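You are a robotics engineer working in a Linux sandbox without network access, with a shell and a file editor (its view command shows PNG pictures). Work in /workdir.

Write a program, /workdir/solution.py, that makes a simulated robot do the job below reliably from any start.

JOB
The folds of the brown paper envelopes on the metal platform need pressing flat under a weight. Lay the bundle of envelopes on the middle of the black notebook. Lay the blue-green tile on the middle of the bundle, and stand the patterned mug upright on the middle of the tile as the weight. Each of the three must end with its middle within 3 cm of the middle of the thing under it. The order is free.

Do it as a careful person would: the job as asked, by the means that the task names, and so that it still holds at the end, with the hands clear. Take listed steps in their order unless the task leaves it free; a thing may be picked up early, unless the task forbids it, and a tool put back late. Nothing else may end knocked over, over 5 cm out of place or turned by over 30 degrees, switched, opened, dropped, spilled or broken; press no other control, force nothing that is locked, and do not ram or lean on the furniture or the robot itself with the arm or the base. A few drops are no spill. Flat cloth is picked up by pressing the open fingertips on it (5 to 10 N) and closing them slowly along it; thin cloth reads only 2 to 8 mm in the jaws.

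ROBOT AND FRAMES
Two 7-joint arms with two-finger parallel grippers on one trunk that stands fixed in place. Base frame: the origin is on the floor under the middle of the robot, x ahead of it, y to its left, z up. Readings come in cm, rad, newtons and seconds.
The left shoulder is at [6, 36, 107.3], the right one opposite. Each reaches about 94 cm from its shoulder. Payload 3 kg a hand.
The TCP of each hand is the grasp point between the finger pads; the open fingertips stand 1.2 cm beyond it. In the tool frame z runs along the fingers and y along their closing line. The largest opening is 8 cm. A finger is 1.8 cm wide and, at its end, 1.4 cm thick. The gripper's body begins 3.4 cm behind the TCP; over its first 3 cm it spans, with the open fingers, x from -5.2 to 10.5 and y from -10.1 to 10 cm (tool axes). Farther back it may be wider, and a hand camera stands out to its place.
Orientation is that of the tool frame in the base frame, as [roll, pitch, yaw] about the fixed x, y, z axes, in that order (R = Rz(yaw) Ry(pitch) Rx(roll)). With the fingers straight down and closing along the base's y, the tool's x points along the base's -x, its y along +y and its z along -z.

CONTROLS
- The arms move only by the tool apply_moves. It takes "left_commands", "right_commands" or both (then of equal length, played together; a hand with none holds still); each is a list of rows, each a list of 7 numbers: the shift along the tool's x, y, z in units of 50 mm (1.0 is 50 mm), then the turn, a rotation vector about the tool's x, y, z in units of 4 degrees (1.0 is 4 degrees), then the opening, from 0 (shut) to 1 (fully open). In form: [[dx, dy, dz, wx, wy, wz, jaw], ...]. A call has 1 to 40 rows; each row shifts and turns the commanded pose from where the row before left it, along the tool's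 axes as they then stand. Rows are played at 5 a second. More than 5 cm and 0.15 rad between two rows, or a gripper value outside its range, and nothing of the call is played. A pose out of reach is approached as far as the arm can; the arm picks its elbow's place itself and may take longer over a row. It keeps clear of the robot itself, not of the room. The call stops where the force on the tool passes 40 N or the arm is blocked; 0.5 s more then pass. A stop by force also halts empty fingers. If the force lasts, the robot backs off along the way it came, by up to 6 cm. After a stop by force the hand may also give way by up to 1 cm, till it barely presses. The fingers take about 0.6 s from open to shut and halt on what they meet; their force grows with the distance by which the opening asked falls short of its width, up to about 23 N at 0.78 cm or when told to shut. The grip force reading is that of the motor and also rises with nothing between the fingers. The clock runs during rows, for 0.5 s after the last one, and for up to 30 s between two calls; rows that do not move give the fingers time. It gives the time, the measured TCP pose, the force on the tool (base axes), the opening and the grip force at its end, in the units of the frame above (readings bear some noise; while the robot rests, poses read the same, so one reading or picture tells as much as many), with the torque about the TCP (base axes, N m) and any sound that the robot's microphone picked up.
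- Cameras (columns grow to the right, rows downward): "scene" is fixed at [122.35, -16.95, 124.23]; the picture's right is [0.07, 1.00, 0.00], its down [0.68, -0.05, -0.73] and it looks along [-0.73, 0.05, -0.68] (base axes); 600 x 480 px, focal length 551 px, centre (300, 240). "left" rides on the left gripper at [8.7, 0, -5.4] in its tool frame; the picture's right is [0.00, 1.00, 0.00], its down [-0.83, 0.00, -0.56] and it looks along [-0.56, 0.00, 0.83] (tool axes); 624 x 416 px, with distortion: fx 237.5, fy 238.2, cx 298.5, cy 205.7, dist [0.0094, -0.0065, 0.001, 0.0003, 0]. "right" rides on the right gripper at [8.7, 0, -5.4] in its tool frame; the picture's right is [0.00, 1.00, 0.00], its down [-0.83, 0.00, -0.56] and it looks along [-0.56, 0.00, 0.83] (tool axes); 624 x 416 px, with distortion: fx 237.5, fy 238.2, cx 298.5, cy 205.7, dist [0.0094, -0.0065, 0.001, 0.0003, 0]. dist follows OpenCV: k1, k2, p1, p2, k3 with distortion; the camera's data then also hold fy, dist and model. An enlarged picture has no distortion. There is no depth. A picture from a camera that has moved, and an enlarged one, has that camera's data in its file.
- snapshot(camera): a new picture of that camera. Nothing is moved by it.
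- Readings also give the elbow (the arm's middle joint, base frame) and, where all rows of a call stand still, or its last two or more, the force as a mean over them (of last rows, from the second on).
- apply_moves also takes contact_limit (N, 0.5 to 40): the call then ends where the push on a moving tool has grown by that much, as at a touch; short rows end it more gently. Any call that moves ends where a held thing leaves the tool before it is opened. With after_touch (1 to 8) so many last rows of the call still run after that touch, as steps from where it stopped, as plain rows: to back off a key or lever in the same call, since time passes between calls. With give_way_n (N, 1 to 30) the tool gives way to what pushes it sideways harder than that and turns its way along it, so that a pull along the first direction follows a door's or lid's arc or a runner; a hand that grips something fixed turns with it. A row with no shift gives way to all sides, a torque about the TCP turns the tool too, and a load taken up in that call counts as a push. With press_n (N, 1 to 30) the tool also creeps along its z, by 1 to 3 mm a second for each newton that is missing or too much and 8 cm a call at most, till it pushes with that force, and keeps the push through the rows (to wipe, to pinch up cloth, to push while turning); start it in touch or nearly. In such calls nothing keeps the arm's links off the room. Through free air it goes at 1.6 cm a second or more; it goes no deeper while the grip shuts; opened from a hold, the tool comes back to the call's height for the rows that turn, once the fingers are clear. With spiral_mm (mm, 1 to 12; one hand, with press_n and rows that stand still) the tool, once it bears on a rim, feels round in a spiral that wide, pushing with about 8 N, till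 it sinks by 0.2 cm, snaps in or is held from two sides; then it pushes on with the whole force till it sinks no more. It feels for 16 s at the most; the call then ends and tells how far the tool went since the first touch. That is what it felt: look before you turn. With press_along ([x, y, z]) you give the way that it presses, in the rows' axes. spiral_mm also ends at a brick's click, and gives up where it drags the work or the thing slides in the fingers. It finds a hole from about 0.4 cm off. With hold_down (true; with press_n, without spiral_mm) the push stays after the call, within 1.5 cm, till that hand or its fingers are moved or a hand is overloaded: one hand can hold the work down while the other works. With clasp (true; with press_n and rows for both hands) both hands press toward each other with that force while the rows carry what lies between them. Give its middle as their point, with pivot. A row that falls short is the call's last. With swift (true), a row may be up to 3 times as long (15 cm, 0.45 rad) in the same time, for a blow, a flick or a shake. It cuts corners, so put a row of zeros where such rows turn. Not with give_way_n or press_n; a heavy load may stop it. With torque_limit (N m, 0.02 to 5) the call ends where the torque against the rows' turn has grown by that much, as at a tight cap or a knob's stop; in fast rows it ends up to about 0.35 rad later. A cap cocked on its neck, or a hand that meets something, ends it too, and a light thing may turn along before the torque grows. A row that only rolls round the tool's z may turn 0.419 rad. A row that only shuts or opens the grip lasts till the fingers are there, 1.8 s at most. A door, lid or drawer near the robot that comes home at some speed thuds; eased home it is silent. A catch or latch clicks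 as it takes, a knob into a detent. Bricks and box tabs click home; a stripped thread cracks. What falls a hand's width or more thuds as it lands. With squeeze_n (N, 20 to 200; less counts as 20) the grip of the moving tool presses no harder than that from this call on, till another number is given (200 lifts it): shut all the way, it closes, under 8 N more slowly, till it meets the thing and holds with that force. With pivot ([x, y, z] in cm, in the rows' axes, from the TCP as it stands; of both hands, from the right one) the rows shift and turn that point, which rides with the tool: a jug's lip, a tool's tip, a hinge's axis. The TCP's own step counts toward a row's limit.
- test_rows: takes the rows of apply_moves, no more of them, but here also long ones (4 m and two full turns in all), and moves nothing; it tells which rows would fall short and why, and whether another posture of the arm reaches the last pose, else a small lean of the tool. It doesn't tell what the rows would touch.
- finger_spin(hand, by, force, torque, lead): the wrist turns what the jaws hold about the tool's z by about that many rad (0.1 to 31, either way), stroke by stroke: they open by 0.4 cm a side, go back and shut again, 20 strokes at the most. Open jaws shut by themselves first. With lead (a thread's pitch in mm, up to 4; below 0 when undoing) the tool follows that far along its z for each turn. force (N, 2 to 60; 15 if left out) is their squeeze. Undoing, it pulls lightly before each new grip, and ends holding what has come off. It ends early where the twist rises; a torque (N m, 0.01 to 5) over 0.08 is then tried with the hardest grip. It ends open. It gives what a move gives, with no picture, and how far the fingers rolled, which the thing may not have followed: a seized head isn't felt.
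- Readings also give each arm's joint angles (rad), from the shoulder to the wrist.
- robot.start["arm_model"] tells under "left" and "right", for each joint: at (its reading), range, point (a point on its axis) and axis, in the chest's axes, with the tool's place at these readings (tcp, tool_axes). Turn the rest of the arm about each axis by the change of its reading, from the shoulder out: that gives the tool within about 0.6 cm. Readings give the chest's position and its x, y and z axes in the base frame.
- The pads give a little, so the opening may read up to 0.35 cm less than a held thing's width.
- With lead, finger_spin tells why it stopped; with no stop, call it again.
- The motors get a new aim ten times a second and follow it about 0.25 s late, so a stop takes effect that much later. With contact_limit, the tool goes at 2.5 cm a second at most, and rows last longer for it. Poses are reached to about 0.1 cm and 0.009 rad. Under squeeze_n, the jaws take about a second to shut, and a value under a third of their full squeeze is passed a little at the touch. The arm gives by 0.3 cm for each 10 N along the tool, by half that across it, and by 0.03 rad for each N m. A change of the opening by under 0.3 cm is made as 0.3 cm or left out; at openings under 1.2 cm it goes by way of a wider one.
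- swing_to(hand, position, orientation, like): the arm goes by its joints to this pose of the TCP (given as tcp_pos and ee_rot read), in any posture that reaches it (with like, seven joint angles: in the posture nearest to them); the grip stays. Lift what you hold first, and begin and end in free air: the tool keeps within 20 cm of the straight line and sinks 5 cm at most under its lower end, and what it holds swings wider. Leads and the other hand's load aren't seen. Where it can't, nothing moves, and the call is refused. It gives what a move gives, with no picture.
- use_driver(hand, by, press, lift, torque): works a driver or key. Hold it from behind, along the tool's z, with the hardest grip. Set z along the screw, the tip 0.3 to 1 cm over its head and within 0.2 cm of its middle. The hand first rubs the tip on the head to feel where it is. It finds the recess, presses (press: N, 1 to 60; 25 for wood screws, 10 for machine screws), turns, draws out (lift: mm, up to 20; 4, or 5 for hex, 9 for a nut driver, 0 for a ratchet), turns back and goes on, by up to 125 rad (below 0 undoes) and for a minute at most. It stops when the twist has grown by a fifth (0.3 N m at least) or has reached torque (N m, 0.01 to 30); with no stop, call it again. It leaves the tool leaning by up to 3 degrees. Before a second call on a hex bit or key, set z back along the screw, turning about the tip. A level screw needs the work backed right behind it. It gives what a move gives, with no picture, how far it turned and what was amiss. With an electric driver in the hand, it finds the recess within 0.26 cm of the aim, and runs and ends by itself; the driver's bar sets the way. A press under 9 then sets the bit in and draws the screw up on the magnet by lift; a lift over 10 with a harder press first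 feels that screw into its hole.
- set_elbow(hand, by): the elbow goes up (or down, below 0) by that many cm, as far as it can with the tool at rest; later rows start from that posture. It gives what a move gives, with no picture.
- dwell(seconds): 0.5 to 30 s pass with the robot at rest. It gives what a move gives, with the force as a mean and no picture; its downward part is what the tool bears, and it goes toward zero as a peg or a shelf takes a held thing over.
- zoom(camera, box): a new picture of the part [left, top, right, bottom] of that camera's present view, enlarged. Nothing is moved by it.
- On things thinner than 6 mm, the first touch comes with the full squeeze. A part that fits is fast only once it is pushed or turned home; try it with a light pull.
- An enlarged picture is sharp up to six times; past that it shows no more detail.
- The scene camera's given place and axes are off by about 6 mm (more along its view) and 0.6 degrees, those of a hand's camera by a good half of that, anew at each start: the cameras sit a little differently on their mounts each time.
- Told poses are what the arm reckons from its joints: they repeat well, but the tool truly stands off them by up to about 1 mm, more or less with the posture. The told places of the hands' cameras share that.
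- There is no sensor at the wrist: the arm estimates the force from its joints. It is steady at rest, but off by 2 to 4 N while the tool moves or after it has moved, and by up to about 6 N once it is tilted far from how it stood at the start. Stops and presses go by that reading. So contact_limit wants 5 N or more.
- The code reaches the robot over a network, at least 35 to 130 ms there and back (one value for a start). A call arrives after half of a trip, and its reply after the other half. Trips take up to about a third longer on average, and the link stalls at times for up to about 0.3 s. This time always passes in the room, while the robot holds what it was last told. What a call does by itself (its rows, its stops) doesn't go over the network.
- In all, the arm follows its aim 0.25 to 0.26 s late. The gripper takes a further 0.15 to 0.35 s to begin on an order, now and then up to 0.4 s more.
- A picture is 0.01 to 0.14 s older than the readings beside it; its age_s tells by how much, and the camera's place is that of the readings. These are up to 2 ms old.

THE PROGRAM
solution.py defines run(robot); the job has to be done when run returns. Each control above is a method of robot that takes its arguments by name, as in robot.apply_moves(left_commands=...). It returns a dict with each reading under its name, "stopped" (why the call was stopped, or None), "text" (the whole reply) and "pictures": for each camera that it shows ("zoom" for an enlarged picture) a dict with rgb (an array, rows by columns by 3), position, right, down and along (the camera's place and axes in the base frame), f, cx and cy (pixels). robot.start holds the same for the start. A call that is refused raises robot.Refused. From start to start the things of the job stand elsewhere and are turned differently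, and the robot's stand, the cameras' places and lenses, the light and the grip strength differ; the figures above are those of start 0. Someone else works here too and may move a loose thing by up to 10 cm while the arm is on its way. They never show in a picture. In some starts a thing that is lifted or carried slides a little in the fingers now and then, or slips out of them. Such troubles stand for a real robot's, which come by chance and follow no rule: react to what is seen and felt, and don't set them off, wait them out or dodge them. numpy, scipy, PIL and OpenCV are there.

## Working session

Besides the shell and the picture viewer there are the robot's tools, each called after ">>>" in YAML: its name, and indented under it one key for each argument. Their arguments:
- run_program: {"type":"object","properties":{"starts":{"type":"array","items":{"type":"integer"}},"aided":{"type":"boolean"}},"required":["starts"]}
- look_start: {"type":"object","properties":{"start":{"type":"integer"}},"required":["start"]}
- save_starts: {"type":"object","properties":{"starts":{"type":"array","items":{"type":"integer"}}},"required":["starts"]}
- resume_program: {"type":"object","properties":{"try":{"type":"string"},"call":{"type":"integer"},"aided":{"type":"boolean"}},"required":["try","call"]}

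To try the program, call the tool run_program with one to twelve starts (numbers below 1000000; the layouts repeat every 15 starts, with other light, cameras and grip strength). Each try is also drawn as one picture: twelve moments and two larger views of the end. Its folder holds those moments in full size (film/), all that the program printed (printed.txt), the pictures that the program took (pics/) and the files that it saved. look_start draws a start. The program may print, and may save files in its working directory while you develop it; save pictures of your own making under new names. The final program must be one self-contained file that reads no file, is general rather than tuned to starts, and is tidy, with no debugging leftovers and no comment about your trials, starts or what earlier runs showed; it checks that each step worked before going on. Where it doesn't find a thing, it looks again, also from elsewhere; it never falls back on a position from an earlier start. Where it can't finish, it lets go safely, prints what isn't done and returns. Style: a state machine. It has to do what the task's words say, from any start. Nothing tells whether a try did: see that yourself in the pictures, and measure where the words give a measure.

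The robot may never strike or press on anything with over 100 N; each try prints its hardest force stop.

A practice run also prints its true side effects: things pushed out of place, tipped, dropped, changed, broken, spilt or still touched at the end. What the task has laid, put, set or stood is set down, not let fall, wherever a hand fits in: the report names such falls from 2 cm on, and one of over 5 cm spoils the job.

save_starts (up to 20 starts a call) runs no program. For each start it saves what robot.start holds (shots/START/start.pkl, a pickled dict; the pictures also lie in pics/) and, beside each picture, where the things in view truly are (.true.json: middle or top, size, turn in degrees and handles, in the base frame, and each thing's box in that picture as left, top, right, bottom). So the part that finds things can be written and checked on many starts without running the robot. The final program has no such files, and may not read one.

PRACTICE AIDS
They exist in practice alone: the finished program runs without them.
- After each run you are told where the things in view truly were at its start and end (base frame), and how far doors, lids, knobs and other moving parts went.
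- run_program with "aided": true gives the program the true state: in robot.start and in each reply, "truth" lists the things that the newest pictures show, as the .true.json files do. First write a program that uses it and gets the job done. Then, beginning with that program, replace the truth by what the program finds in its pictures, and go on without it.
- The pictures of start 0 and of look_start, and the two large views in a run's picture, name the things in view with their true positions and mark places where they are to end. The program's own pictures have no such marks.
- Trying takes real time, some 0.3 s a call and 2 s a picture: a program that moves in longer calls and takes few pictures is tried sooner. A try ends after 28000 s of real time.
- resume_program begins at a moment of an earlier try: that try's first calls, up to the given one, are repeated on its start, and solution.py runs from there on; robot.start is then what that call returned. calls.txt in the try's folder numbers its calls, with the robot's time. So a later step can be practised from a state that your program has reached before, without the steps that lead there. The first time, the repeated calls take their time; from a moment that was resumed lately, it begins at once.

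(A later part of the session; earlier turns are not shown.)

```bash
cd /workdir && sed -n 1040,1480p solution.py
```

```text
            if box_distance(spot, *np.array(SIZE[PLATFORM][:2]) / 2) > -6.0 or room_at(goal) < 0.5:
                continue
            way = [room_at(blend(self.place, goal, share)) for share in (0.15, 0.3, 0.5, 0.75)]
            if min(way) >= min(room_at(self.place), 0.5) - 0.05:
                ease = self.best_ease(self.resting(*goal[:2, 3], yaw_of(goal)))
                options.append((ease - 0.2 * length - 2 * abs(turn) - 0.05 * abs(spot[1]), step, turn))
        for score, step, turn in sorted(options, key=lambda option: -option[0])[:10]:
            goal = shifted(self.place, step)
            goal[:3, :3] = pose(yaw=turn)[:3, :3] @ goal[:3, :3]
            way = [blend(self.place, goal, share) for share in (0, 0.5, 1)]
            ease, grip = max(((self.ease(grip, way) - 4 * height, grip) for grip, height in pressings),
                             key=lambda option: option[0], default=(-np.inf, None))
            if score + ease > -np.inf:
                return Plan(self.name, grip, self.place, goal)
        return None


# ---------------------------------------------------------------- the job

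# A thing is laid again if it is off by more than the first, or by more than the second once it bears another.
GOOD_OFFSET, FAIR_OFFSET, ALLOWED_OFFSET = 1.6, 2.5, 3.0
TRAVEL_HEIGHT, HOVER_HEIGHT = 19.0, 3.5
CLASP_FORCE, SLIDE_FORCE = 11.0, 8.0
HELD_WIDTH = {TILE: (7.05, 7.9), MUG: (0.15, 0.9)}  # the openings between which a thing sits well in the jaws
SPAN_SLACK = 1.2  # by which the hands' distance may differ from that of a clasped bundle's corners
TOUCH_GAP = 0.07  # how far over a surface the fingertips read after a touch
# Where the hands look from: along the platform from its middle, across it, and above it.
VIEWPOINTS = ((17, -2, 33), (21, 4, 29), (15, -8, 28), (25, -2, 36), (17, -2, 33))
LEG = {BUNDLE: 7.0, TILE: 10.0, MUG: 3.5}  # how far a thing is carried between two checks
MAX_LEGS, MAX_DEAD_ENDS, MAX_TRIES, MAX_STATES = 30, 2, 20, 600


class Job:
    """The state machine. Each state is a method that returns the next one, or None at the end."""

    def __init__(self, robot):
        self.arms = Arms(robot)
        self.eyes = Eyes(self.arms)
        self.felt = None  # the point at which the platform's height was felt
        self.plan = None
        self.load = None  # the pose of the thing in the hands, while there is one
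        self.tries = dict.fromkeys(SIZE, 0)
        self.failed = []  # the grips that failed since a thing was last moved
        self.dead_ends = 0  # how many surveys in a row have led to no plan
        self.trouble = "too many steps were needed"

    def run(self):
        state = self.calibrate
        for _ in range(MAX_STATES):
            try:
                state = state()
            except self.arms.robot.Refused as refusal:
                print("A move was refused:", refusal)
                state = self.way_out(state)
            if state is None:
                return
        self.give_up()

    # ---- states

    def calibrate(self):
        """Raise the hands and find how their cameras sit."""
        self.arms.travel(self.overview(48, 20))
        self.eyes.calibrate()
        return self.find_platform

    def find_platform(self):
        """Look at the space ahead of the robot, from further places if need be."""
        for ahead, aside in ((48, 20), (42, 30), (56, 16)):
            self.arms.travel(self.overview(ahead, aside))
            if self.eyes.find_platform():
                return self.survey
        return self.fail("the platform was not found")

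    def survey(self):
        """Find all four things from above the platform, from further places if need be."""
        missing = set(STACK)
        for viewpoint in VIEWPOINTS[self.dead_ends:]:
            self.arms.opening.update(dict.fromkeys(HANDS, JAW_MAX))
            self.arms.travel({hand: self.viewpoint(hand, *viewpoint) for hand in HANDS})
            missing -= self.eyes.look(STACK)
            if not missing:
                break
        else:
            self.eyes.forget(missing)
            return self.fail("not found: " + ", ".join(sorted(missing)))
        # If a thing now lies where the platform was felt, it may be that thing which was touched.
        if self.felt is None or (self.plan is None and clearance(self.felt, self.eyes.things) < 1.5):
            return self.feel_platform
        return self.choose if self.eyes.handle_known() else self.find_handle

    def find_handle(self):
        """Look at the mug from several sides, until it is clear which way its handle points."""
        middle = self.eyes.things[MUG][:3, 3]
        hand = "left" if middle[1] > 0 else "right"
        self.make_way([hand])
        for turn in np.radians([-60, 60, 0, -110, 110]):
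            heading = easy_heading(hand, middle) + turn
            tool = tool_down(middle + [11 * np.cos(heading), 11 * np.sin(heading), 25], heading)
            if reach_margin(hand, tool) > LEAST_REACH and self.arms.go({hand: tool}):
                self.eyes.look([MUG])
                if self.eyes.handle_known():
                    break
        self.arms.travel({hand: self.viewpoint(hand, *VIEWPOINTS[0])})
        return self.choose

    def feel_platform(self):
        """Touch a bare spot of the platform, which tells its height better than the cameras do."""
        arms = self.arms
        self.tries[PLATFORM] += 1
        if self.tries[PLATFORM] > MAX_TRIES:
            return self.fail("the platform's height could not be felt")
        hand, tool = bare_spot(self.eyes.platform, self.eyes.things)
        self.make_way([hand])
        arms.opening[hand] = 1.5
        if not arms.go({hand: self.at_travel_height(tool)}):
            return self.withdraw
        self.eyes.look(roughly=[MUG])
        if room_for_fingers(tool, self.eyes.things) < 1.0:
            return self.withdraw
        arms.go({hand: shifted(tool, 3.0 * UP)}, 1.5)
        arms.go({hand: shifted(tool, 2.5 * UP)}, CAREFUL)
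        rise = arms.lower({hand: tool}, 2.5)
        if arms.readings["stopped"] and abs(rise) < 2.3:
            self.eyes.correct_level(rise - TOUCH_GAP)
            self.felt = carry_points(arms.tool(hand), [(0, 0, TIP)])
        return self.withdraw

    def choose(self):
        """Plan the next step for the lowest thing that is not yet where it belongs."""
        name = next((name for name in STACK[1:] if not self.in_place(name)), None)
        if name is None:
            return self.finish
        self.tries[name] += 1
        if self.tries[name] > MAX_TRIES:
            return self.fail(f"the {name} could not be put in place")
        self.plan = self.next_move(name)
        self.dead_ends = 0 if self.plan else self.dead_ends + 1
        if self.dead_ends > MAX_DEAD_ENDS:
            return self.fail(f"there is no room to move the {name}")
        return self.approach if self.plan else self.survey

    def approach(self):
        """Hover over the grip and look again from close by, until the thing stays where it was seen."""
        plan, arms = self.plan, self.arms
        self.make_way(plan.hands)
        arms.opening.update(dict.fromkeys(plan.hands, plan.grip.opening))
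        if not arms.go({hand: self.at_travel_height(tool) for hand, tool in self.open_poses().items()}):
            self.failed.append(plan.grip)
            return self.withdraw
        if not self.confirm(aim_anew=True):
            return self.withdraw
        depth = MUG_GRIP_DEPTH if plan.name == MUG else 0.0
        for height in (HOVER_HEIGHT + 4, HOVER_HEIGHT, HOVER_HEIGHT):
            if not arms.go(self.open_poses(height + depth), 1.5):
                self.failed.append(plan.grip)
                return self.withdraw
            # The bundle is measured best from high up; lower down it is only checked.
            if not self.confirm(aim_anew=plan.name != BUNDLE):
                return self.withdraw
        return self.grip if plan.carry_z else self.slide

    def grip(self):
        """Come down round the thing and take hold of it."""
        plan, arms = self.plan, self.arms
        self.failed.append(plan.grip)
        free = TIP + MUG_GRIP_DEPTH if plan.name == MUG else SIZE[plan.name][2]
        arms.go(self.open_poses(free + 0.7), 1.0)
        arms.go(self.open_poses(free + 0.5), CAREFUL)
        # The tile is so thin that the fingertips feel for the surface beside it.
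        rise = arms.lower(self.open_poses(), 0.4 if plan.name == TILE else 0.0)
        if rise > (0.5 if plan.name == MUG else 0.35):
            return self.withdraw
        if plan.name == TILE:
            arms.go(self.open_poses(max(rise + 0.05, -0.1)), CAREFUL)
        elif arms.readings["stopped"]:
            arms.go(self.open_poses(rise + 0.2), CAREFUL)
        if plan.name == BUNDLE:
            self.clasp()
        else:
            arms.set_jaws(plan.hands, SIZE[TILE][1] - 1.2 if plan.name == TILE else 0.0)
        if not self.holding():
            return self.release
        self.load = plan.start
        return self.carry

    def carry(self):
        """Lift the thing just clear of the others and take it over its goal in short legs."""
        plan = self.plan
        marks = wall_marks(self.eyes.view(plan.hands[0]), self.load) if plan.name == MUG else None
        for _ in range(MAX_LEGS):
            over_here, over_goal = self.over(self.load), self.over(plan.goal)
            way = max(apart(self.load, over_goal), 10 * np.linalg.norm(turn_between(self.load, over_goal)))
            if self.load[2, 3] < over_here[2, 3] - 0.1:
                went = self.move_load(over_here, CAREFUL)
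            elif way > 0.3:
                went = self.move_load(self.over(blend(self.load, over_goal, 1 / np.ceil(way / LEG[plan.name]))), 1.0)
            else:
                break
            if not went:
                print(f"The {plan.name}", "is set down early." if self.loaded() else "has slipped out.")
                break
            self.failed = []
            if plan.name == MUG:
                sag = mug_sag(self.eyes.view(plan.hands[0]), self.load, marks)
                self.load = shifted(self.load, -sag * (sag > 0.25) * UP)
            self.watch_way()
        return self.set_down

    def set_down(self):
        """Lower the thing until it bears on what is under it."""
        rest = self.under_load()
        self.eyes.expect(self.plan.name, rest)
        if self.loaded():
            drop = self.load[2, 3] - rest[2, 3]
            self.arms.lower({hand: shifted(self.arms.tool(hand), -drop * UP) for hand in self.plan.hands}, 1.5)
        return self.release

    def release(self):
        """Let go: the hands back off the bundle's corners, or the jaws open."""
        plan, arms = self.plan, self.arms
        self.load = None
        if plan.name == BUNDLE:
            arms.go({hand: shifted(arms.tool(hand) @ pose((1.2, 0, 0)), 0.3 * UP) for hand in HANDS}, 0.3)
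        else:
            arms.set_jaws(plan.hands, plan.grip.opening)
        return self.withdraw

    def slide(self):
        """Draw a flat thing to a place with room for the fingers, with the fingertips on top of it."""
        plan, arms = self.plan, self.arms
        self.failed = []
        (hand, tool), = self.open_poses().items()
        arms.go({hand: shifted(tool, 1.0 * UP)}, 1.0)
        # An end that overhangs tips down to the platform under the fingertips.
        depth = carry_points(tool, TIP * UP)[2] - self.eyes.platform[2, 3] - SIZE[plan.name][2] / 2
        if arms.lower({hand: tool}, depth) < 0.8 and arms.readings["stopped"]:
            arms.shift([hand], -0.2 * UP, CREEP)
            arms.move_load([hand], plan.raised(plan.start), plan.raised(plan.goal), 0.4,
                           press_n=SLIDE_FORCE, contact_limit=2 * SLIDE_FORCE)
        return self.withdraw

    def withdraw(self):
        """Raise the hands clear of the things, to see what the step has done."""
        self.lift_hands()
        return self.find_platform if self.eyes.platform is None else self.survey

    def finish(self):
        """The last survey showed the whole stack in place, with the hands high above it."""
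        print("Done; offsets in cm:", ", ".join(f"{name} {self.offset(name):.1f}" for name in STACK[1:]))

    def give_up(self):
        """Put down what is held, raise the hands and tell what is not done."""
        if self.load is not None:
            self.set_down()
            self.release()
        self.lift_hands()
        undone = [name for name in STACK[1:] if not self.offset(name) < ALLOWED_OFFSET]
        print(f"Stopped: {self.trouble}. Not seen in place: {', '.join(undone) or 'nothing'}.")

    # ---- what the states share

    def way_out(self, state):
        """The state that follows one which could not be carried through."""
        if self.load is None:
            return self.withdraw
        return self.release if state == self.set_down else self.set_down

    def fail(self, trouble):
        self.trouble = trouble
        return self.give_up

    @staticmethod
    def below(name):
        return STACK[STACK.index(name) - 1]

    def offset(self, name):
        """How far a thing's middle is from that of the thing that belongs under it."""
        things, below = self.eyes.things, self.below(name)
        if name not in things or below not in things or things[name][2, 2] < np.cos(0.09):
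            return np.inf
        middles = [things[name]]
        if name == MUG:
            middles.append(things[MUG] @ pose(((HANDLE_REACH - MUG_RADIUS) / 2, 0, 0)))
        return max(apart(middle, things[below]) for middle in middles)

    def in_place(self, name):
        settled = name == MUG or self.eyes.lying_on(name) or self.tries[name] >= MAX_TRIES - 2
        return self.offset(name) < (FAIR_OFFSET if settled else GOOD_OFFSET)

    def next_move(self, name):
        """A plan that puts a thing in place, or first clears the way for that; None if there is none."""
        things, below = self.eyes.things, self.below(name)
        covers = self.eyes.lying_on(name)
        if not covers and name != MUG and MUG in self.eyes.lying_on(below):
            covers = [MUG]
        name, base = (covers[-1], None) if covers else (name, below)
        plan = self.plan_among(things, name, base)
        if plan:
            return plan
        for hindrance in reversed(STACK[STACK.index(name) + 1:]):
            planner = Planner(self.eyes.platform, things, hindrance)
            if self.eyes.lying_on(hindrance) or not self.plan_among(planner.others, name, base):
                continue
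            for spot in planner.goals_aside():
                plan = planner.carry([spot])
                if plan and self.plan_among({**things, hindrance: plan.goal}, name, base):
                    return plan
            if hindrance != MUG:
                return planner.slide()
        return None

    def plan_among(self, things, name, base):
        """A carry onto `base`, or aside if that is None; a slide instead if the thing cannot be gripped."""
        planner = Planner(self.eyes.platform, things, name)
        goals = list(planner.goals_on(things[base]) if base else planner.goals_aside())
        untried = [grip for grip in GRIPS[name] if grip not in self.failed]
        plan = planner.carry(goals, untried) or planner.carry(goals)
        if name != MUG and (len(self.failed) >= 3 or planner.best_ease(planner.place) == -np.inf):
            return planner.slide() or plan
        return plan

    @staticmethod
    def overview(ahead, aside):
        return {hand: tool_down((ahead, aside * SIDE[hand], 100), np.pi, -0.2) for hand in HANDS}

    def viewpoint(self, hand, along, across, height):
        """A pose from which a hand's camera looks down on its half of the platform."""
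        platform = self.eyes.platform
        position = carry_points(platform, (-SIDE[hand] * along, across, height))
        return tool_down(position, yaw_of(platform) - np.pi / 2, -0.2)

    def make_way(self, busy):
        """Take the other hand out of the way, with its camera turned to the platform."""
        for hand in set(HANDS) - set(busy):
            position = np.array([54.0, 44.0 * SIDE[hand], self.eyes.platform[2, 3] + 31.0])
            away = position - self.eyes.platform[:3, 3]
            self.arms.travel({hand: tool_down(position, np.arctan2(away[1], away[0]), 0.25)})

    def at_travel_height(self, tool):
        return shifted(tool, max(self.eyes.platform[2, 3] + TRAVEL_HEIGHT - tool[2, 3], 0.0) * UP)

    def lift_hands(self):
        if self.eyes.platform is None:
            return
        low = [hand for hand in HANDS if self.arms.tool(hand)[2, 3] < self.eyes.platform[2, 3] + TRAVEL_HEIGHT - 1]
        if low:
            self.arms.go({hand: self.arms.tool(hand) @ pose((0, 0, -1.5)) for hand in low}, CAREFUL)
            self.arms.shift(low, 2.5 * UP, 0.8)
            self.arms.go({hand: self.at_travel_height(self.arms.tool(hand)) for hand in low})

    def open_poses(self, height=0.0):
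        """The planned poses of the open hands round the thing, raised along its own z."""
        raised = self.plan.start @ pose((0, 0, height))
        return {hand: raised @ tool for hand, tool in self.plan.grip.around.items()}

    def something_moved(self, names):
        before = dict(self.eyes.things)
        seen = self.eyes.look(roughly=names, slack=FAR_SLACK)
        return any(apart(before[name], self.eyes.things[name]) > MOVED for name in seen)

    def confirm(self, aim_anew):
        """Look at the planned thing again. False if it is lost or something has been moved."""
        plan, before = self.plan, dict(self.eyes.things)
        seen = self.eyes.look([plan.name] if aim_anew else [], [plan.name, MUG], NEAR_SLACK)
        if plan.name not in seen or any(apart(before[name], self.eyes.things[name]) > MOVED for name in seen):
            return False
        plan.start = self.eyes.things[plan.name]
        return True

    def clasp(self):
        """Close the hands on the bundle's corners till they press on it."""
        arms, grip = self.arms, self.plan.grip
        closer = {hand: shifted(arms.tool(hand), 0.8 * self.plan.start[:3, :3]
                                @ (grip.holding[hand] - grip.around[hand])[:3, 3]) for hand in HANDS}
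        arms.go(closer, 0.2, contact_limit=TOUCH_FORCE)
        for _ in range(7):
            self.renew_grip()
            if arms.squeeze() > 0.6 * CLASP_FORCE or arms.span() < grip.span() - SPAN_SLACK:
                break

    def renew_grip(self):
        """Press on the thing for a moment, so that the readings tell whether it is there."""
        hands, arms = self.plan.hands, self.arms
        options = dict(clasp=True, press_n=CLASP_FORCE, pivot=arms.pivot()) if len(hands) == 2 else {}
        arms.hold_still(hands, 3, **options)

    def loaded(self):
        """Whether there is anything in the hands."""
        if self.plan.name == BUNDLE:
            return self.arms.squeeze() > 4.0
        return self.arms.width(self.plan.hands[0]) > HELD_WIDTH[self.plan.name][0]

    def holding(self):
        """Whether the thing is in the hands and sits as it should."""
        arms, plan = self.arms, self.plan
        if plan.name == BUNDLE:
            return self.loaded() and abs(arms.span() - plan.grip.span()) < SPAN_SLACK
        return self.loaded() and arms.width(plan.hands[0]) < HELD_WIDTH[plan.name][1]

    def over(self, place):
        """The pose in which the load is carried over a place."""
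        if self.plan.name == MUG:
            return low_pass(place, self.eyes.things, self.eyes.platform[2, 3])
        return self.plan.raised(place)

    def move_load(self, end, step):
        """One leg of a carry, or a part of it. True if nothing is in the way and the thing is still held."""
        hands, arms = self.plan.hands, self.arms
        in_hand = np.linalg.inv(arms.tool(hands[0])) @ self.load
        options = dict(clasp=True, press_n=CLASP_FORCE) if len(hands) == 2 else {}
        went = arms.move_load(hands, self.load, end, step, **options)
        unhindered = went or arms.lost_touch()
        self.load = end if went else arms.tool(hands[0]) @ in_hand
        if not (went and self.holding()):
            # A thing that swings or comes loose for a moment may still be there, so the grip is tried again.
            self.renew_grip()
        return unhindered and self.holding()

    def watch_way(self):
        """Look at the other things, and choose the goal anew if one of them was moved."""
        plan, eyes = self.plan, self.eyes
        eyes.expect(plan.name, self.load)
        below = self.below(plan.name)
        on_stack = apart(eyes.things[below], plan.goal) < MOVED
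        if apart(self.load, plan.goal) > 4.0 and self.something_moved({below, MUG} - {plan.name}):
            planner = Planner(eyes.platform, {**eyes.things, plan.name: self.under_load()}, plan.name)
            goals = planner.goals_on(eyes.things[below]) if on_stack else planner.goals_aside()
            anew = planner.carry(goals, [plan.grip]) or planner.carry(planner.goals_aside(), [plan.grip])
            plan.goal = anew.goal if anew else plan.start

    def under_load(self):
        """The pose in which the load would rest if it were lowered here."""
        return self.eyes.resting(self.plan.name, self.load[:3, 3], yaw_of(self.load))


def run(robot):
    Job(robot).run()
```

>>> run_program:
  starts: [3001,3002,3003,3004,3005,3006,3007,3008,3009,3010,3011,3012]
  aided: false

```text
start 3001: the program ran to its end; ended at 227 s after 186 calls; force stops 0; side effects: none; picture: runs/057_start3001/film.png
truly, at the start (base frame, cm): bundle of envelopes middle [56.9, -7.7, 57.5], turned 45.0 degrees; notebook middle [46.6, 8.4, 57.5], turned 45.0 degrees; glazed tile middle [74.0, -24.7, 57.2], turned 45.0 degrees; patterned mug middle [35.9, 23.9, 62.1], turned 127.0 degrees
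truly, at the end (base frame, cm): bundle of envelopes middle [46.5, 8.6, 58.8], turned 24.0 degrees; notebook middle [46.6, 8.4, 57.5], turned 45.0 degrees; glazed tile middle [46.4, 8.7, 59.9], turned 32.0 degrees; patterned mug middle [45.5, 9.5, 65.6], turned 128.0 degrees
Done; offsets in cm: bundle 0.3, tile 0.1, mug 1.1

start 3002: the program ran to its end; ended at 195 s after 157 calls; force stops 0; side effects: none; picture: runs/057_start3002/film.png
truly, at the start (base frame, cm): bundle of envelopes middle [61.1, -15.5, 57.5], turned 45.0 degrees; notebook middle [50.1, 4.9, 57.5], turned 45.0 degrees; glazed tile middle [70.8, -27.2, 57.2], turned 45.0 degrees; patterned mug middle [39.8, 19.8, 62.1], turned 127.0 degrees
truly, at the end (base frame, cm): bundle of envelopes middle [50.3, 4.9, 58.8], turned 24.0 degrees; notebook middle [50.2, 4.9, 57.5], turned 45.0 degrees; glazed tile middle [50.5, 4.9, 59.9], turned 3.0 degrees; patterned mug middle [49.8, 5.6, 65.6], turned 132.0 degrees
Done; offsets in cm: bundle 0.1, tile 0.2, mug 1.2

start 3003: the program ran to its end; ended at 198 s after 166 calls; force stops 0; side effects: none; picture: runs/057_start3003/film.png
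truly, at the start (base frame, cm): bundle of envelopes middle [62.6, -5.4, 57.5], turned 45.0 degrees; notebook middle [49.4, 9.9, 57.5], turned 57.0 degrees; glazed tile middle [75.2, -21.9, 57.2], turned 45.0 degrees; patterned mug middle [31.1, 23.7, 62.1], turned 127.0 degrees; hop-up platform middle [55.1, 2.1, 28.4], turned -60.0 degrees
truly, at the end (base frame, cm): bundle of envelopes middle [51.6, 0.3, 58.8], turned 47.0 degrees; notebook middle [51.3, 0.6, 57.5], turned 58.0 degrees; glazed tile middle [51.7, 0.3, 59.9], turned 46.0 degrees; patterned mug middle [51.4, 1.3, 65.6], turned 125.0 degrees
Done; offsets in cm: bundle 0.6, tile 0.2, mug 1.1

start 3004: the program ran to its end; ended at 228 s after 178 calls; force stops 0; side effects: none; picture: runs/057_start3004/film.png
truly, at the start (base frame, cm): bundle of envelopes middle [60.2, -8.2, 57.5], turned 45.0 degrees; notebook middle [43.9, 4.2, 57.5], turned -134.0 degrees; glazed tile middle [69.3, -25.6, 57.2], turned 45.0 degrees; patterned mug middle [31.9, 19.2, 62.1], turned 127.0 degrees; hop-up platform middle [51.6, -1.4, 28.4], turned -60.0 degrees
truly, at the end (base frame, cm): bundle of envelopes middle [43.6, 4.1, 58.8], turned 25.0 degrees; notebook middle [43.9, 4.2, 57.5], turned -134.0 degrees; glazed tile middle [43.6, 3.8, 59.9], turned 25.0 degrees; patterned mug middle [42.7, 4.5, 65.6], turned 129.0 degrees
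Done; offsets in cm: bundle 0.2, tile 0.4, mug 1.3

start 3005: the program ran to its end; ended at 230 s after 189 calls; force stops 0; side effects: none; picture: runs/057_start3005/film.png
truly, at the start (base frame, cm): bundle of envelopes middle [62.4, -12.2, 57.5], turned 45.0 degrees; notebook middle [46.6, 8.5, 57.5], turned 45.0 degrees; glazed tile middle [71.8, -21.0, 57.2], turned 45.0 degrees; patterned mug middle [34.5, 22.4, 62.1], turned 127.0 degrees
truly, at the end (base frame, cm): bundle of envelopes middle [46.7, 8.2, 58.8], turned 35.0 degrees; notebook middle [46.6, 8.5, 57.5], turned 45.0 degrees; glazed tile middle [46.9, 8.1, 59.9], turned 34.0 degrees; patterned mug middle [46.2, 8.7, 65.6], turned 125.0 degrees
The bundle has slipped out.
Done; offsets in cm: bundle 0.2, tile 0.3, mug 1.0

start 3006: the program ran to its end; ended at 195 s after 157 calls; force stops 0; side effects: none; picture: runs/057_start3006/film.png
truly, at the start (base frame, cm): bundle of envelopes middle [63.0, -9.4, 57.5], turned 45.0 degrees; notebook middle [49.8, 2.7, 57.5], turned 42.0 degrees; glazed tile middle [75.7, -24.2, 57.2], turned 45.0 degrees; patterned mug middle [34.8, 17.9, 62.1], turned 127.0 degrees
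truly, at the end (base frame, cm): bundle of envelopes middle [49.9, 2.6, 58.8], turned 41.0 degrees; notebook middle [49.8, 2.7, 57.5], turned 42.0 degrees; glazed tile middle [49.6, 2.8, 59.9], turned 39.0 degrees; patterned mug middle [48.7, 3.7, 65.6], turned 130.0 degrees
Done; offsets in cm: bundle 0.3, tile 0.4, mug 1.4

start 3007: the program ran to its end; ended at 214 s after 175 calls; force stops 0; side effects: none; picture: runs/057_start3007/film.png
truly, at the start (base frame, cm): bundle of envelopes middle [57.7, -9.3, 57.5], turned 45.0 degrees; notebook middle [46.6, 8.5, 57.5], turned 45.0 degrees; glazed tile middle [66.9, -20.3, 57.2], turned 45.0 degrees; patterned mug middle [27.5, 19.0, 62.1], turned 127.0 degrees
truly, at the end (base frame, cm): bundle of envelopes middle [46.8, 8.5, 58.8], turned 44.0 degrees; notebook middle [46.6, 8.5, 57.5], turned 45.0 degrees; glazed tile middle [46.9, 8.6, 59.9], turned 44.0 degrees; patterned mug middle [46.3, 9.4, 65.6], turned 121.0 degrees
Done; offsets in cm: bundle 0.3, tile 0.2, mug 1.1

start 3008: the program ran to its end; ended at 210 s after 164 calls; force stops 0; side effects: none; picture: runs/057_start3008/film.png
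truly, at the start (base frame, cm): bundle of envelopes middle [61.0, -7.2, 57.5], turned 45.0 degrees; notebook middle [43.2, 2.2, 57.5], turned -142.0 degrees; glazed tile middle [73.3, -23.7, 57.2], turned 45.0 degrees; patterned mug middle [38.0, 25.2, 62.1], turned 127.0 degrees; hop-up platform middle [51.6, -1.4, 28.4], turned -59.0 degrees
truly, at the end (base frame, cm): bundle of envelopes middle [42.7, 2.3, 58.8], turned 17.0 degrees; notebook middle [43.2, 2.2, 57.5], turned -142.0 degrees; glazed tile middle [42.6, 2.4, 59.9], turned 16.0 degrees; patterned mug middle [41.9, 3.0, 65.6], turned 128.0 degrees
Done; offsets in cm: bundle 0.5, tile 0.2, mug 1.0

start 3009: the program ran to its end; ended at 197 s after 157 calls; force stops 0; side effects: none; picture: runs/057_start3009/film.png
truly, at the start (base frame, cm): bundle of envelopes middle [60.5, -8.2, 57.5], turned 45.0 degrees; notebook middle [44.9, 4.4, 57.5], turned 165.0 degrees; glazed tile middle [70.4, -23.1, 57.2], turned 45.0 degrees; patterned mug middle [29.2, 18.2, 62.1], turned 127.0 degrees
truly, at the end (base frame, cm): bundle of envelopes middle [44.4, 4.4, 58.8], turned 44.0 degrees; notebook middle [44.9, 4.4, 57.5], turned 165.0 degrees; glazed tile middle [44.0, 4.4, 59.9], turned 46.0 degrees; patterned mug middle [43.2, 4.9, 65.6], turned 130.0 degrees
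Done; offsets in cm: bundle 0.2, tile 0.2, mug 1.1

start 3010: the program ran to its end; ended at 240 s after 192 calls; force stops 0; side effects: none; picture: runs/057_start3010/film.png
truly, at the start (base frame, cm): bundle of envelopes middle [63.0, -6.9, 57.5], turned 45.0 degrees; notebook middle [48.8, 12.6, 57.5], turned -27.0 degrees; glazed tile middle [71.0, -27.5, 57.2], turned 45.0 degrees; patterned mug middle [32.9, 23.1, 62.1], turned 127.0 degrees; hop-up platform middle [51.6, -1.4, 28.4], turned -59.0 degrees
truly, at the end (base frame, cm): bundle of envelopes middle [49.1, 12.5, 58.8], turned 42.0 degrees; notebook middle [48.8, 12.6, 57.5], turned -27.0 degrees; glazed tile middle [48.9, 12.5, 59.9], turned 43.0 degrees; patterned mug middle [48.0, 13.6, 65.6], turned 123.0 degrees
The tile has slipped out.
Done; offsets in cm: bundle 0.1, tile 0.2, mug 1.8

start 3011: the program ran to its end; ended at 224 s after 179 calls; force stops 0; side effects: none; picture: runs/057_start3011/film.png
truly, at the start (base frame, cm): bundle of envelopes middle [58.5, 4.2, 57.5], turned 45.0 degrees; notebook middle [48.5, 19.3, 57.5], turned -48.0 degrees; glazed tile middle [70.7, -14.0, 57.2], turned 45.0 degrees; patterned mug middle [28.5, 23.8, 62.1], turned 127.0 degrees
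truly, at the end (base frame, cm): bundle of envelopes middle [48.5, 19.5, 58.8], turned 42.0 degrees; notebook middle [48.5, 19.3, 57.5], turned -48.0 degrees; glazed tile middle [48.3, 19.7, 59.9], turned 41.0 degrees; patterned mug middle [47.7, 20.5, 65.6], turned 122.0 degrees
Done; offsets in cm: bundle 0.3, tile 0.4, mug 1.1

start 3012: the program ran to its end; ended at 192 s after 157 calls; force stops 0; side effects: none; picture: runs/057_start3012/film.png
truly, at the start (base frame, cm): bundle of envelopes middle [61.5, -12.8, 57.5], turned 45.0 degrees; notebook middle [50.1, 4.9, 57.5], turned 45.0 degrees; glazed tile middle [74.3, -26.9, 57.2], turned 45.0 degrees; patterned mug middle [36.4, 17.4, 62.1], turned 127.0 degrees
truly, at the end (base frame, cm): bundle of envelopes middle [50.1, 4.8, 58.8], turned 44.0 degrees; notebook middle [50.1, 4.9, 57.5], turned 45.0 degrees; glazed tile middle [50.0, 4.7, 59.9], turned 44.0 degrees; patterned mug middle [49.3, 5.3, 65.6], turned 126.0 degrees
Done; offsets in cm: bundle 0.1, tile 0.1, mug 1.0
```

View /workdir/runs/057_start3003/film.png

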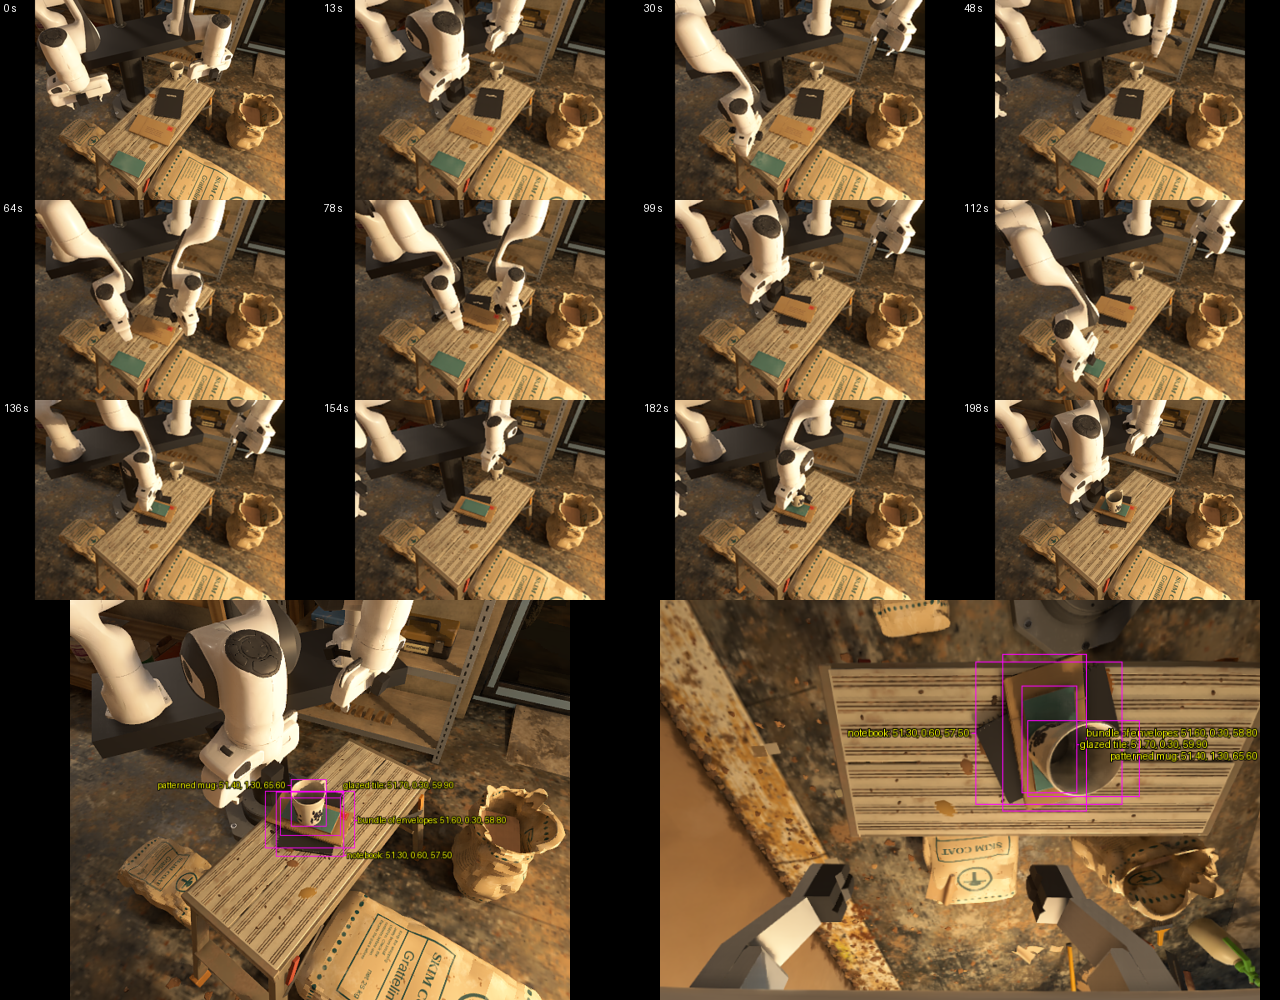

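View /workdir/runs/057_start3010/film.png

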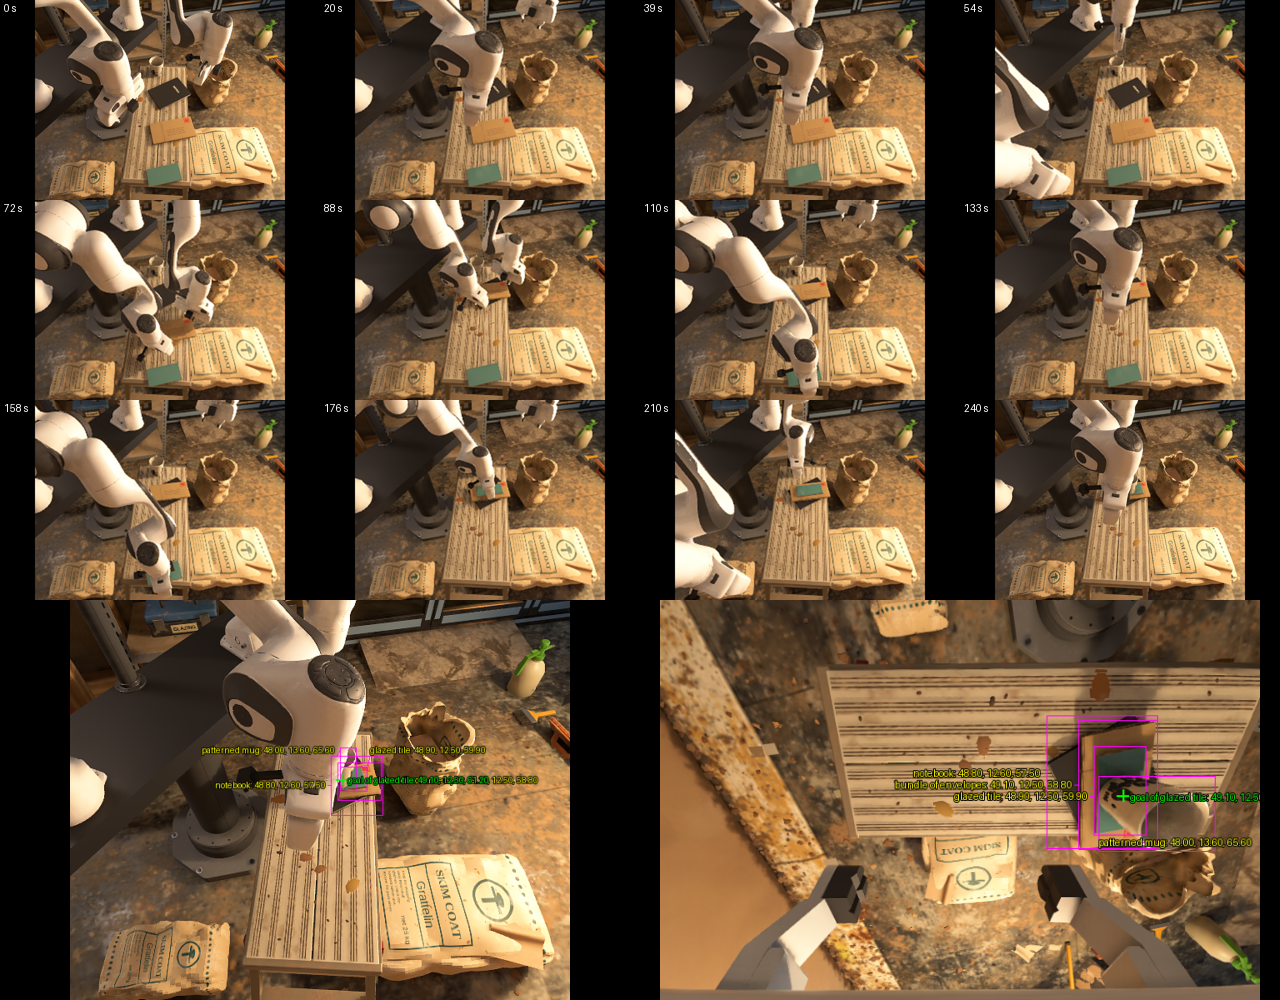

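View /workdir/runs/057_start3005/film.png

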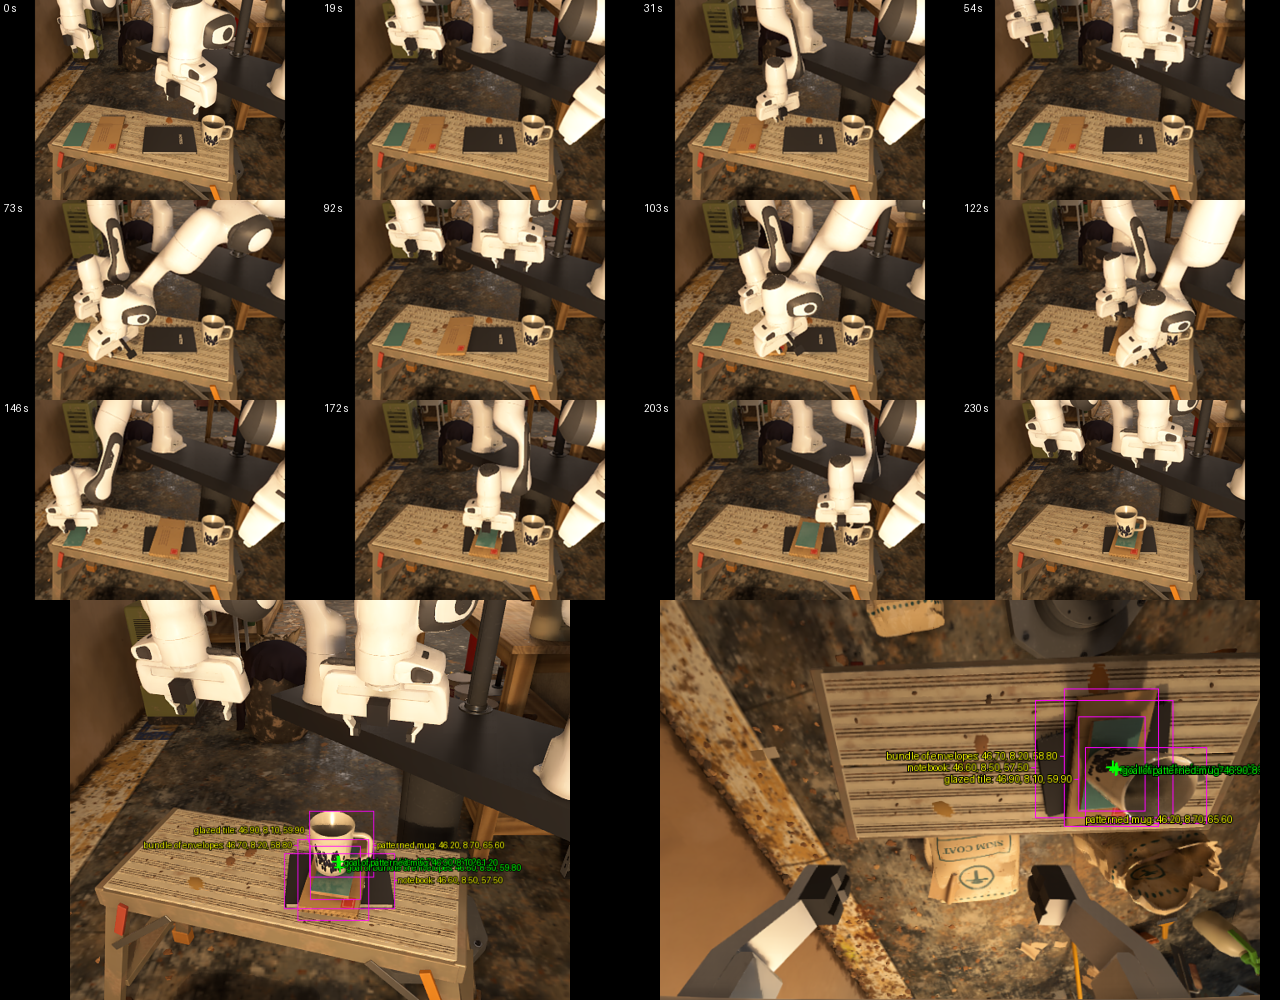

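>>> run_program:
  starts: [3013,3014,3015,41207,118653,226981,333470,470112,588845,699306,751929,912774]
  aided: false

```text
start 3013: the program ran to its end; ended at 233 s after 192 calls; force stops 0; side effects: none; picture: runs/058_start3013/film.png
truly, at the start (base frame, cm): bundle of envelopes middle [58.0, -11.1, 57.5], turned 45.0 degrees; notebook middle [45.3, 16.9, 57.5], turned -60.0 degrees; glazed tile middle [67.0, -23.5, 57.2], turned 45.0 degrees; patterned mug middle [25.8, 23.2, 62.1], turned 127.0 degrees
truly, at the end (base frame, cm): bundle of envelopes middle [45.3, 17.0, 58.8], turned 39.0 degrees; notebook middle [45.3, 17.0, 57.5], turned -60.0 degrees; glazed tile middle [45.1, 17.1, 59.9], turned 38.0 degrees; patterned mug middle [44.3, 18.1, 65.6], turned 130.0 degrees
The bundle has slipped out.
Done; offsets in cm: bundle 0.2, tile 0.4, mug 1.0

start 3014: the program ran to its end; ended at 200 s after 156 calls; force stops 0; side effects: none; picture: runs/058_start3014/film.png
truly, at the start (base frame, cm): bundle of envelopes middle [62.2, -5.4, 57.5], turned 45.0 degrees; notebook middle [44.2, 4.9, 57.5], turned 144.0 degrees; glazed tile middle [67.1, -23.9, 57.2], turned 45.0 degrees; patterned mug middle [30.4, 15.8, 62.1], turned 127.0 degrees
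truly, at the end (base frame, cm): bundle of envelopes middle [43.8, 5.4, 58.8], turned 32.0 degrees; notebook middle [44.2, 4.9, 57.5], turned 144.0 degrees; glazed tile middle [43.8, 5.3, 59.9], turned 13.0 degrees; patterned mug middle [43.0, 6.1, 65.6], turned 131.0 degrees
Done; offsets in cm: bundle 0.6, tile 0.2, mug 1.2

start 3015: the program ran to its end; ended at 266 s after 214 calls; force stops 0; side effects: none; picture: runs/058_start3015/film.png
truly, at the start (base frame, cm): bundle of envelopes middle [64.3, -8.5, 57.5], turned 45.0 degrees; notebook middle [53.7, 8.5, 57.5], turned 45.0 degrees; glazed tile middle [78.7, -24.9, 57.2], turned 45.0 degrees; patterned mug middle [40.1, 21.9, 62.1], turned 127.0 degrees
truly, at the end (base frame, cm): bundle of envelopes middle [49.9, 1.4, 58.8], turned 16.0 degrees; notebook middle [50.2, 1.5, 57.5], turned 47.0 degrees; glazed tile middle [49.6, 1.4, 59.9], turned 15.0 degrees; patterned mug middle [48.6, 2.1, 65.6], turned 130.0 degrees
Done; offsets in cm: bundle 0.3, tile 0.4, mug 1.4

start 41207: the program ran to its end; ended at 198 s after 156 calls; force stops 0; side effects: none; picture: runs/058_start41207/film.png
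truly, at the start (base frame, cm): bundle of envelopes middle [61.1, -15.5, 57.5], turned 45.0 degrees; notebook middle [50.1, 4.9, 57.5], turned 45.0 degrees; glazed tile middle [70.8, -27.2, 57.2], turned 45.0 degrees; patterned mug middle [39.8, 19.8, 62.1], turned 127.0 degrees
truly, at the end (base frame, cm): bundle of envelopes middle [49.7, 5.2, 58.8], turned 14.0 degrees; notebook middle [50.2, 4.9, 57.5], turned 45.0 degrees; glazed tile middle [49.5, 5.0, 59.9], turned -7.0 degrees; patterned mug middle [48.5, 5.7, 65.6], turned 133.0 degrees
Done; offsets in cm: bundle 0.5, tile 0.3, mug 1.0

start 118653: the program ran to its end; ended at 217 s after 182 calls; force stops 0; side effects: none; picture: runs/058_start118653/film.png
truly, at the start (base frame, cm): bundle of envelopes middle [62.6, -5.4, 57.5], turned 45.0 degrees; notebook middle [49.4, 10.0, 57.5], turned 58.0 degrees; glazed tile middle [75.3, -21.9, 57.2], turned 45.0 degrees; patterned mug middle [31.1, 23.7, 62.1], turned 127.0 degrees
truly, at the end (base frame, cm): bundle of envelopes middle [49.3, 9.9, 58.8], turned 46.0 degrees; notebook middle [49.4, 10.0, 57.5], turned 58.0 degrees; glazed tile middle [49.4, 9.6, 59.9], turned 47.0 degrees; patterned mug middle [48.9, 10.6, 65.6], turned 125.0 degrees
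Done; offsets in cm: bundle 0.1, tile 0.4, mug 1.3

start 226981: the program ran to its end; ended at 228 s after 186 calls; force stops 0; side effects: none; picture: runs/058_start226981/film.png
truly, at the start (base frame, cm): bundle of envelopes middle [56.9, -7.7, 57.5], turned 45.0 degrees; notebook middle [46.6, 8.4, 57.5], turned 45.0 degrees; glazed tile middle [74.0, -24.7, 57.2], turned 45.0 degrees; patterned mug middle [35.9, 23.9, 62.1], turned 127.0 degrees; hop-up platform middle [51.6, -1.4, 28.4], turned -60.0 degrees
truly, at the end (base frame, cm): bundle of envelopes middle [46.7, 8.4, 58.8], turned 24.0 degrees; notebook middle [46.6, 8.5, 57.5], turned 45.0 degrees; glazed tile middle [46.8, 8.1, 59.9], turned 23.0 degrees; patterned mug middle [46.2, 8.6, 65.6], turned 124.0 degrees
Done; offsets in cm: bundle 0.2, tile 0.5, mug 1.1

start 333470: the program ran to its end; ended at 214 s after 172 calls; force stops 0; side effects: none; picture: runs/058_start333470/film.png
truly, at the start (base frame, cm): bundle of envelopes middle [62.4, -12.3, 57.5], turned 45.0 degrees; notebook middle [46.6, 8.5, 57.5], turned 45.0 degrees; glazed tile middle [71.8, -21.0, 57.2], turned 45.0 degrees; patterned mug middle [34.5, 22.4, 62.1], turned 127.0 degrees
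truly, at the end (base frame, cm): bundle of envelopes middle [46.6, 8.2, 58.8], turned 34.0 degrees; notebook middle [46.6, 8.5, 57.5], turned 45.0 degrees; glazed tile middle [46.6, 8.2, 59.9], turned 43.0 degrees; patterned mug middle [46.0, 8.9, 65.6], turned 124.0 degrees
Done; offsets in cm: bundle 0.2, tile 0.2, mug 1.0

start 470112: the program ran to its end; ended at 194 s after 160 calls; force stops 0; side effects: none; picture: runs/058_start470112/film.png
truly, at the start (base frame, cm): bundle of envelopes middle [61.5, -12.8, 57.5], turned 45.0 degrees; notebook middle [50.1, 4.9, 57.5], turned 45.0 degrees; glazed tile middle [74.3, -26.9, 57.2], turned 45.0 degrees; patterned mug middle [36.4, 17.4, 62.1], turned 127.0 degrees; hop-up platform middle [55.1, -5.0, 28.4], turned -60.0 degrees
truly, at the end (base frame, cm): bundle of envelopes middle [50.2, 4.7, 58.8], turned 43.0 degrees; notebook middle [50.1, 4.9, 57.5], turned 45.0 degrees; glazed tile middle [50.2, 4.6, 59.9], turned 43.0 degrees; patterned mug middle [49.4, 5.0, 65.6], turned 129.0 degrees
Done; offsets in cm: bundle 0.2, tile 0.1, mug 1.2

start 588845: the program ran to its end; ended at 191 s after 160 calls; force stops 0; side effects: none; picture: runs/058_start588845/film.png
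truly, at the start (base frame, cm): bundle of envelopes middle [62.4, -12.3, 57.5], turned 45.0 degrees; notebook middle [46.6, 8.5, 57.5], turned 45.0 degrees; glazed tile middle [71.8, -21.0, 57.2], turned 45.0 degrees; patterned mug middle [34.5, 22.4, 62.1], turned 127.0 degrees; hop-up platform middle [51.6, -1.4, 28.4], turned -60.0 degrees
truly, at the end (base frame, cm): bundle of envelopes middle [46.4, 8.3, 58.8], turned 23.0 degrees; notebook middle [46.6, 8.4, 57.5], turned 45.0 degrees; glazed tile middle [46.4, 8.2, 59.9], turned 12.0 degrees; patterned mug middle [45.5, 8.7, 65.6], turned 135.0 degrees
Done; offsets in cm: bundle 0.3, tile 0.2, mug 1.0

start 699306: the program ran to its end; ended at 216 s after 173 calls; force stops 0; side effects: none; picture: runs/058_start699306/film.png
truly, at the start (base frame, cm): bundle of envelopes middle [63.0, -9.3, 57.5], turned 45.0 degrees; notebook middle [49.8, 2.8, 57.5], turned 42.0 degrees; glazed tile middle [75.8, -24.2, 57.2], turned 45.0 degrees; patterned mug middle [34.8, 18.0, 62.1], turned 127.0 degrees
truly, at the end (base frame, cm): bundle of envelopes middle [50.1, 3.0, 58.8], turned 41.0 degrees; notebook middle [49.8, 2.8, 57.5], turned 42.0 degrees; glazed tile middle [50.1, 3.1, 59.9], turned 41.0 degrees; patterned mug middle [49.6, 4.0, 65.6], turned 123.0 degrees
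Done; offsets in cm: bundle 0.3, tile 0.1, mug 1.1

start 751929: the program ran to its end; ended at 191 s after 158 calls; force stops 0; side effects: none; picture: runs/058_start751929/film.png
truly, at the start (base frame, cm): bundle of envelopes middle [60.5, -8.2, 57.5], turned 45.0 degrees; notebook middle [44.9, 4.4, 57.5], turned 165.0 degrees; glazed tile middle [70.4, -23.1, 57.2], turned 45.0 degrees; patterned mug middle [29.2, 18.2, 62.1], turned 127.0 degrees; hop-up platform middle [51.6, -1.4, 28.4], turned -60.0 degrees
truly, at the end (base frame, cm): bundle of envelopes middle [44.6, 4.4, 58.8], turned 43.0 degrees; notebook middle [44.9, 4.4, 57.5], turned 165.0 degrees; glazed tile middle [44.7, 4.4, 59.9], turned 44.0 degrees; patterned mug middle [44.2, 5.1, 65.6], turned 129.0 degrees
Done; offsets in cm: bundle 0.2, tile 0.2, mug 1.0

start 912774: the program ran to its end; ended at 195 s after 158 calls; force stops 0; side effects: none; picture: runs/058_start912774/film.png
truly, at the start (base frame, cm): bundle of envelopes middle [60.5, -8.2, 57.5], turned 45.0 degrees; notebook middle [44.9, 4.4, 57.5], turned 165.0 degrees; glazed tile middle [70.4, -23.1, 57.2], turned 45.0 degrees; patterned mug middle [29.2, 18.2, 62.1], turned 127.0 degrees; hop-up platform middle [51.6, -1.4, 28.4], turned -59.0 degrees
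truly, at the end (base frame, cm): bundle of envelopes middle [44.5, 4.7, 58.8], turned 44.0 degrees; notebook middle [44.9, 4.4, 57.5], turned 165.0 degrees; glazed tile middle [44.5, 4.8, 59.9], turned 45.0 degrees; patterned mug middle [43.8, 5.7, 65.6], turned 129.0 degrees
Done; offsets in cm: bundle 0.3, tile 0.2, mug 1.2
```

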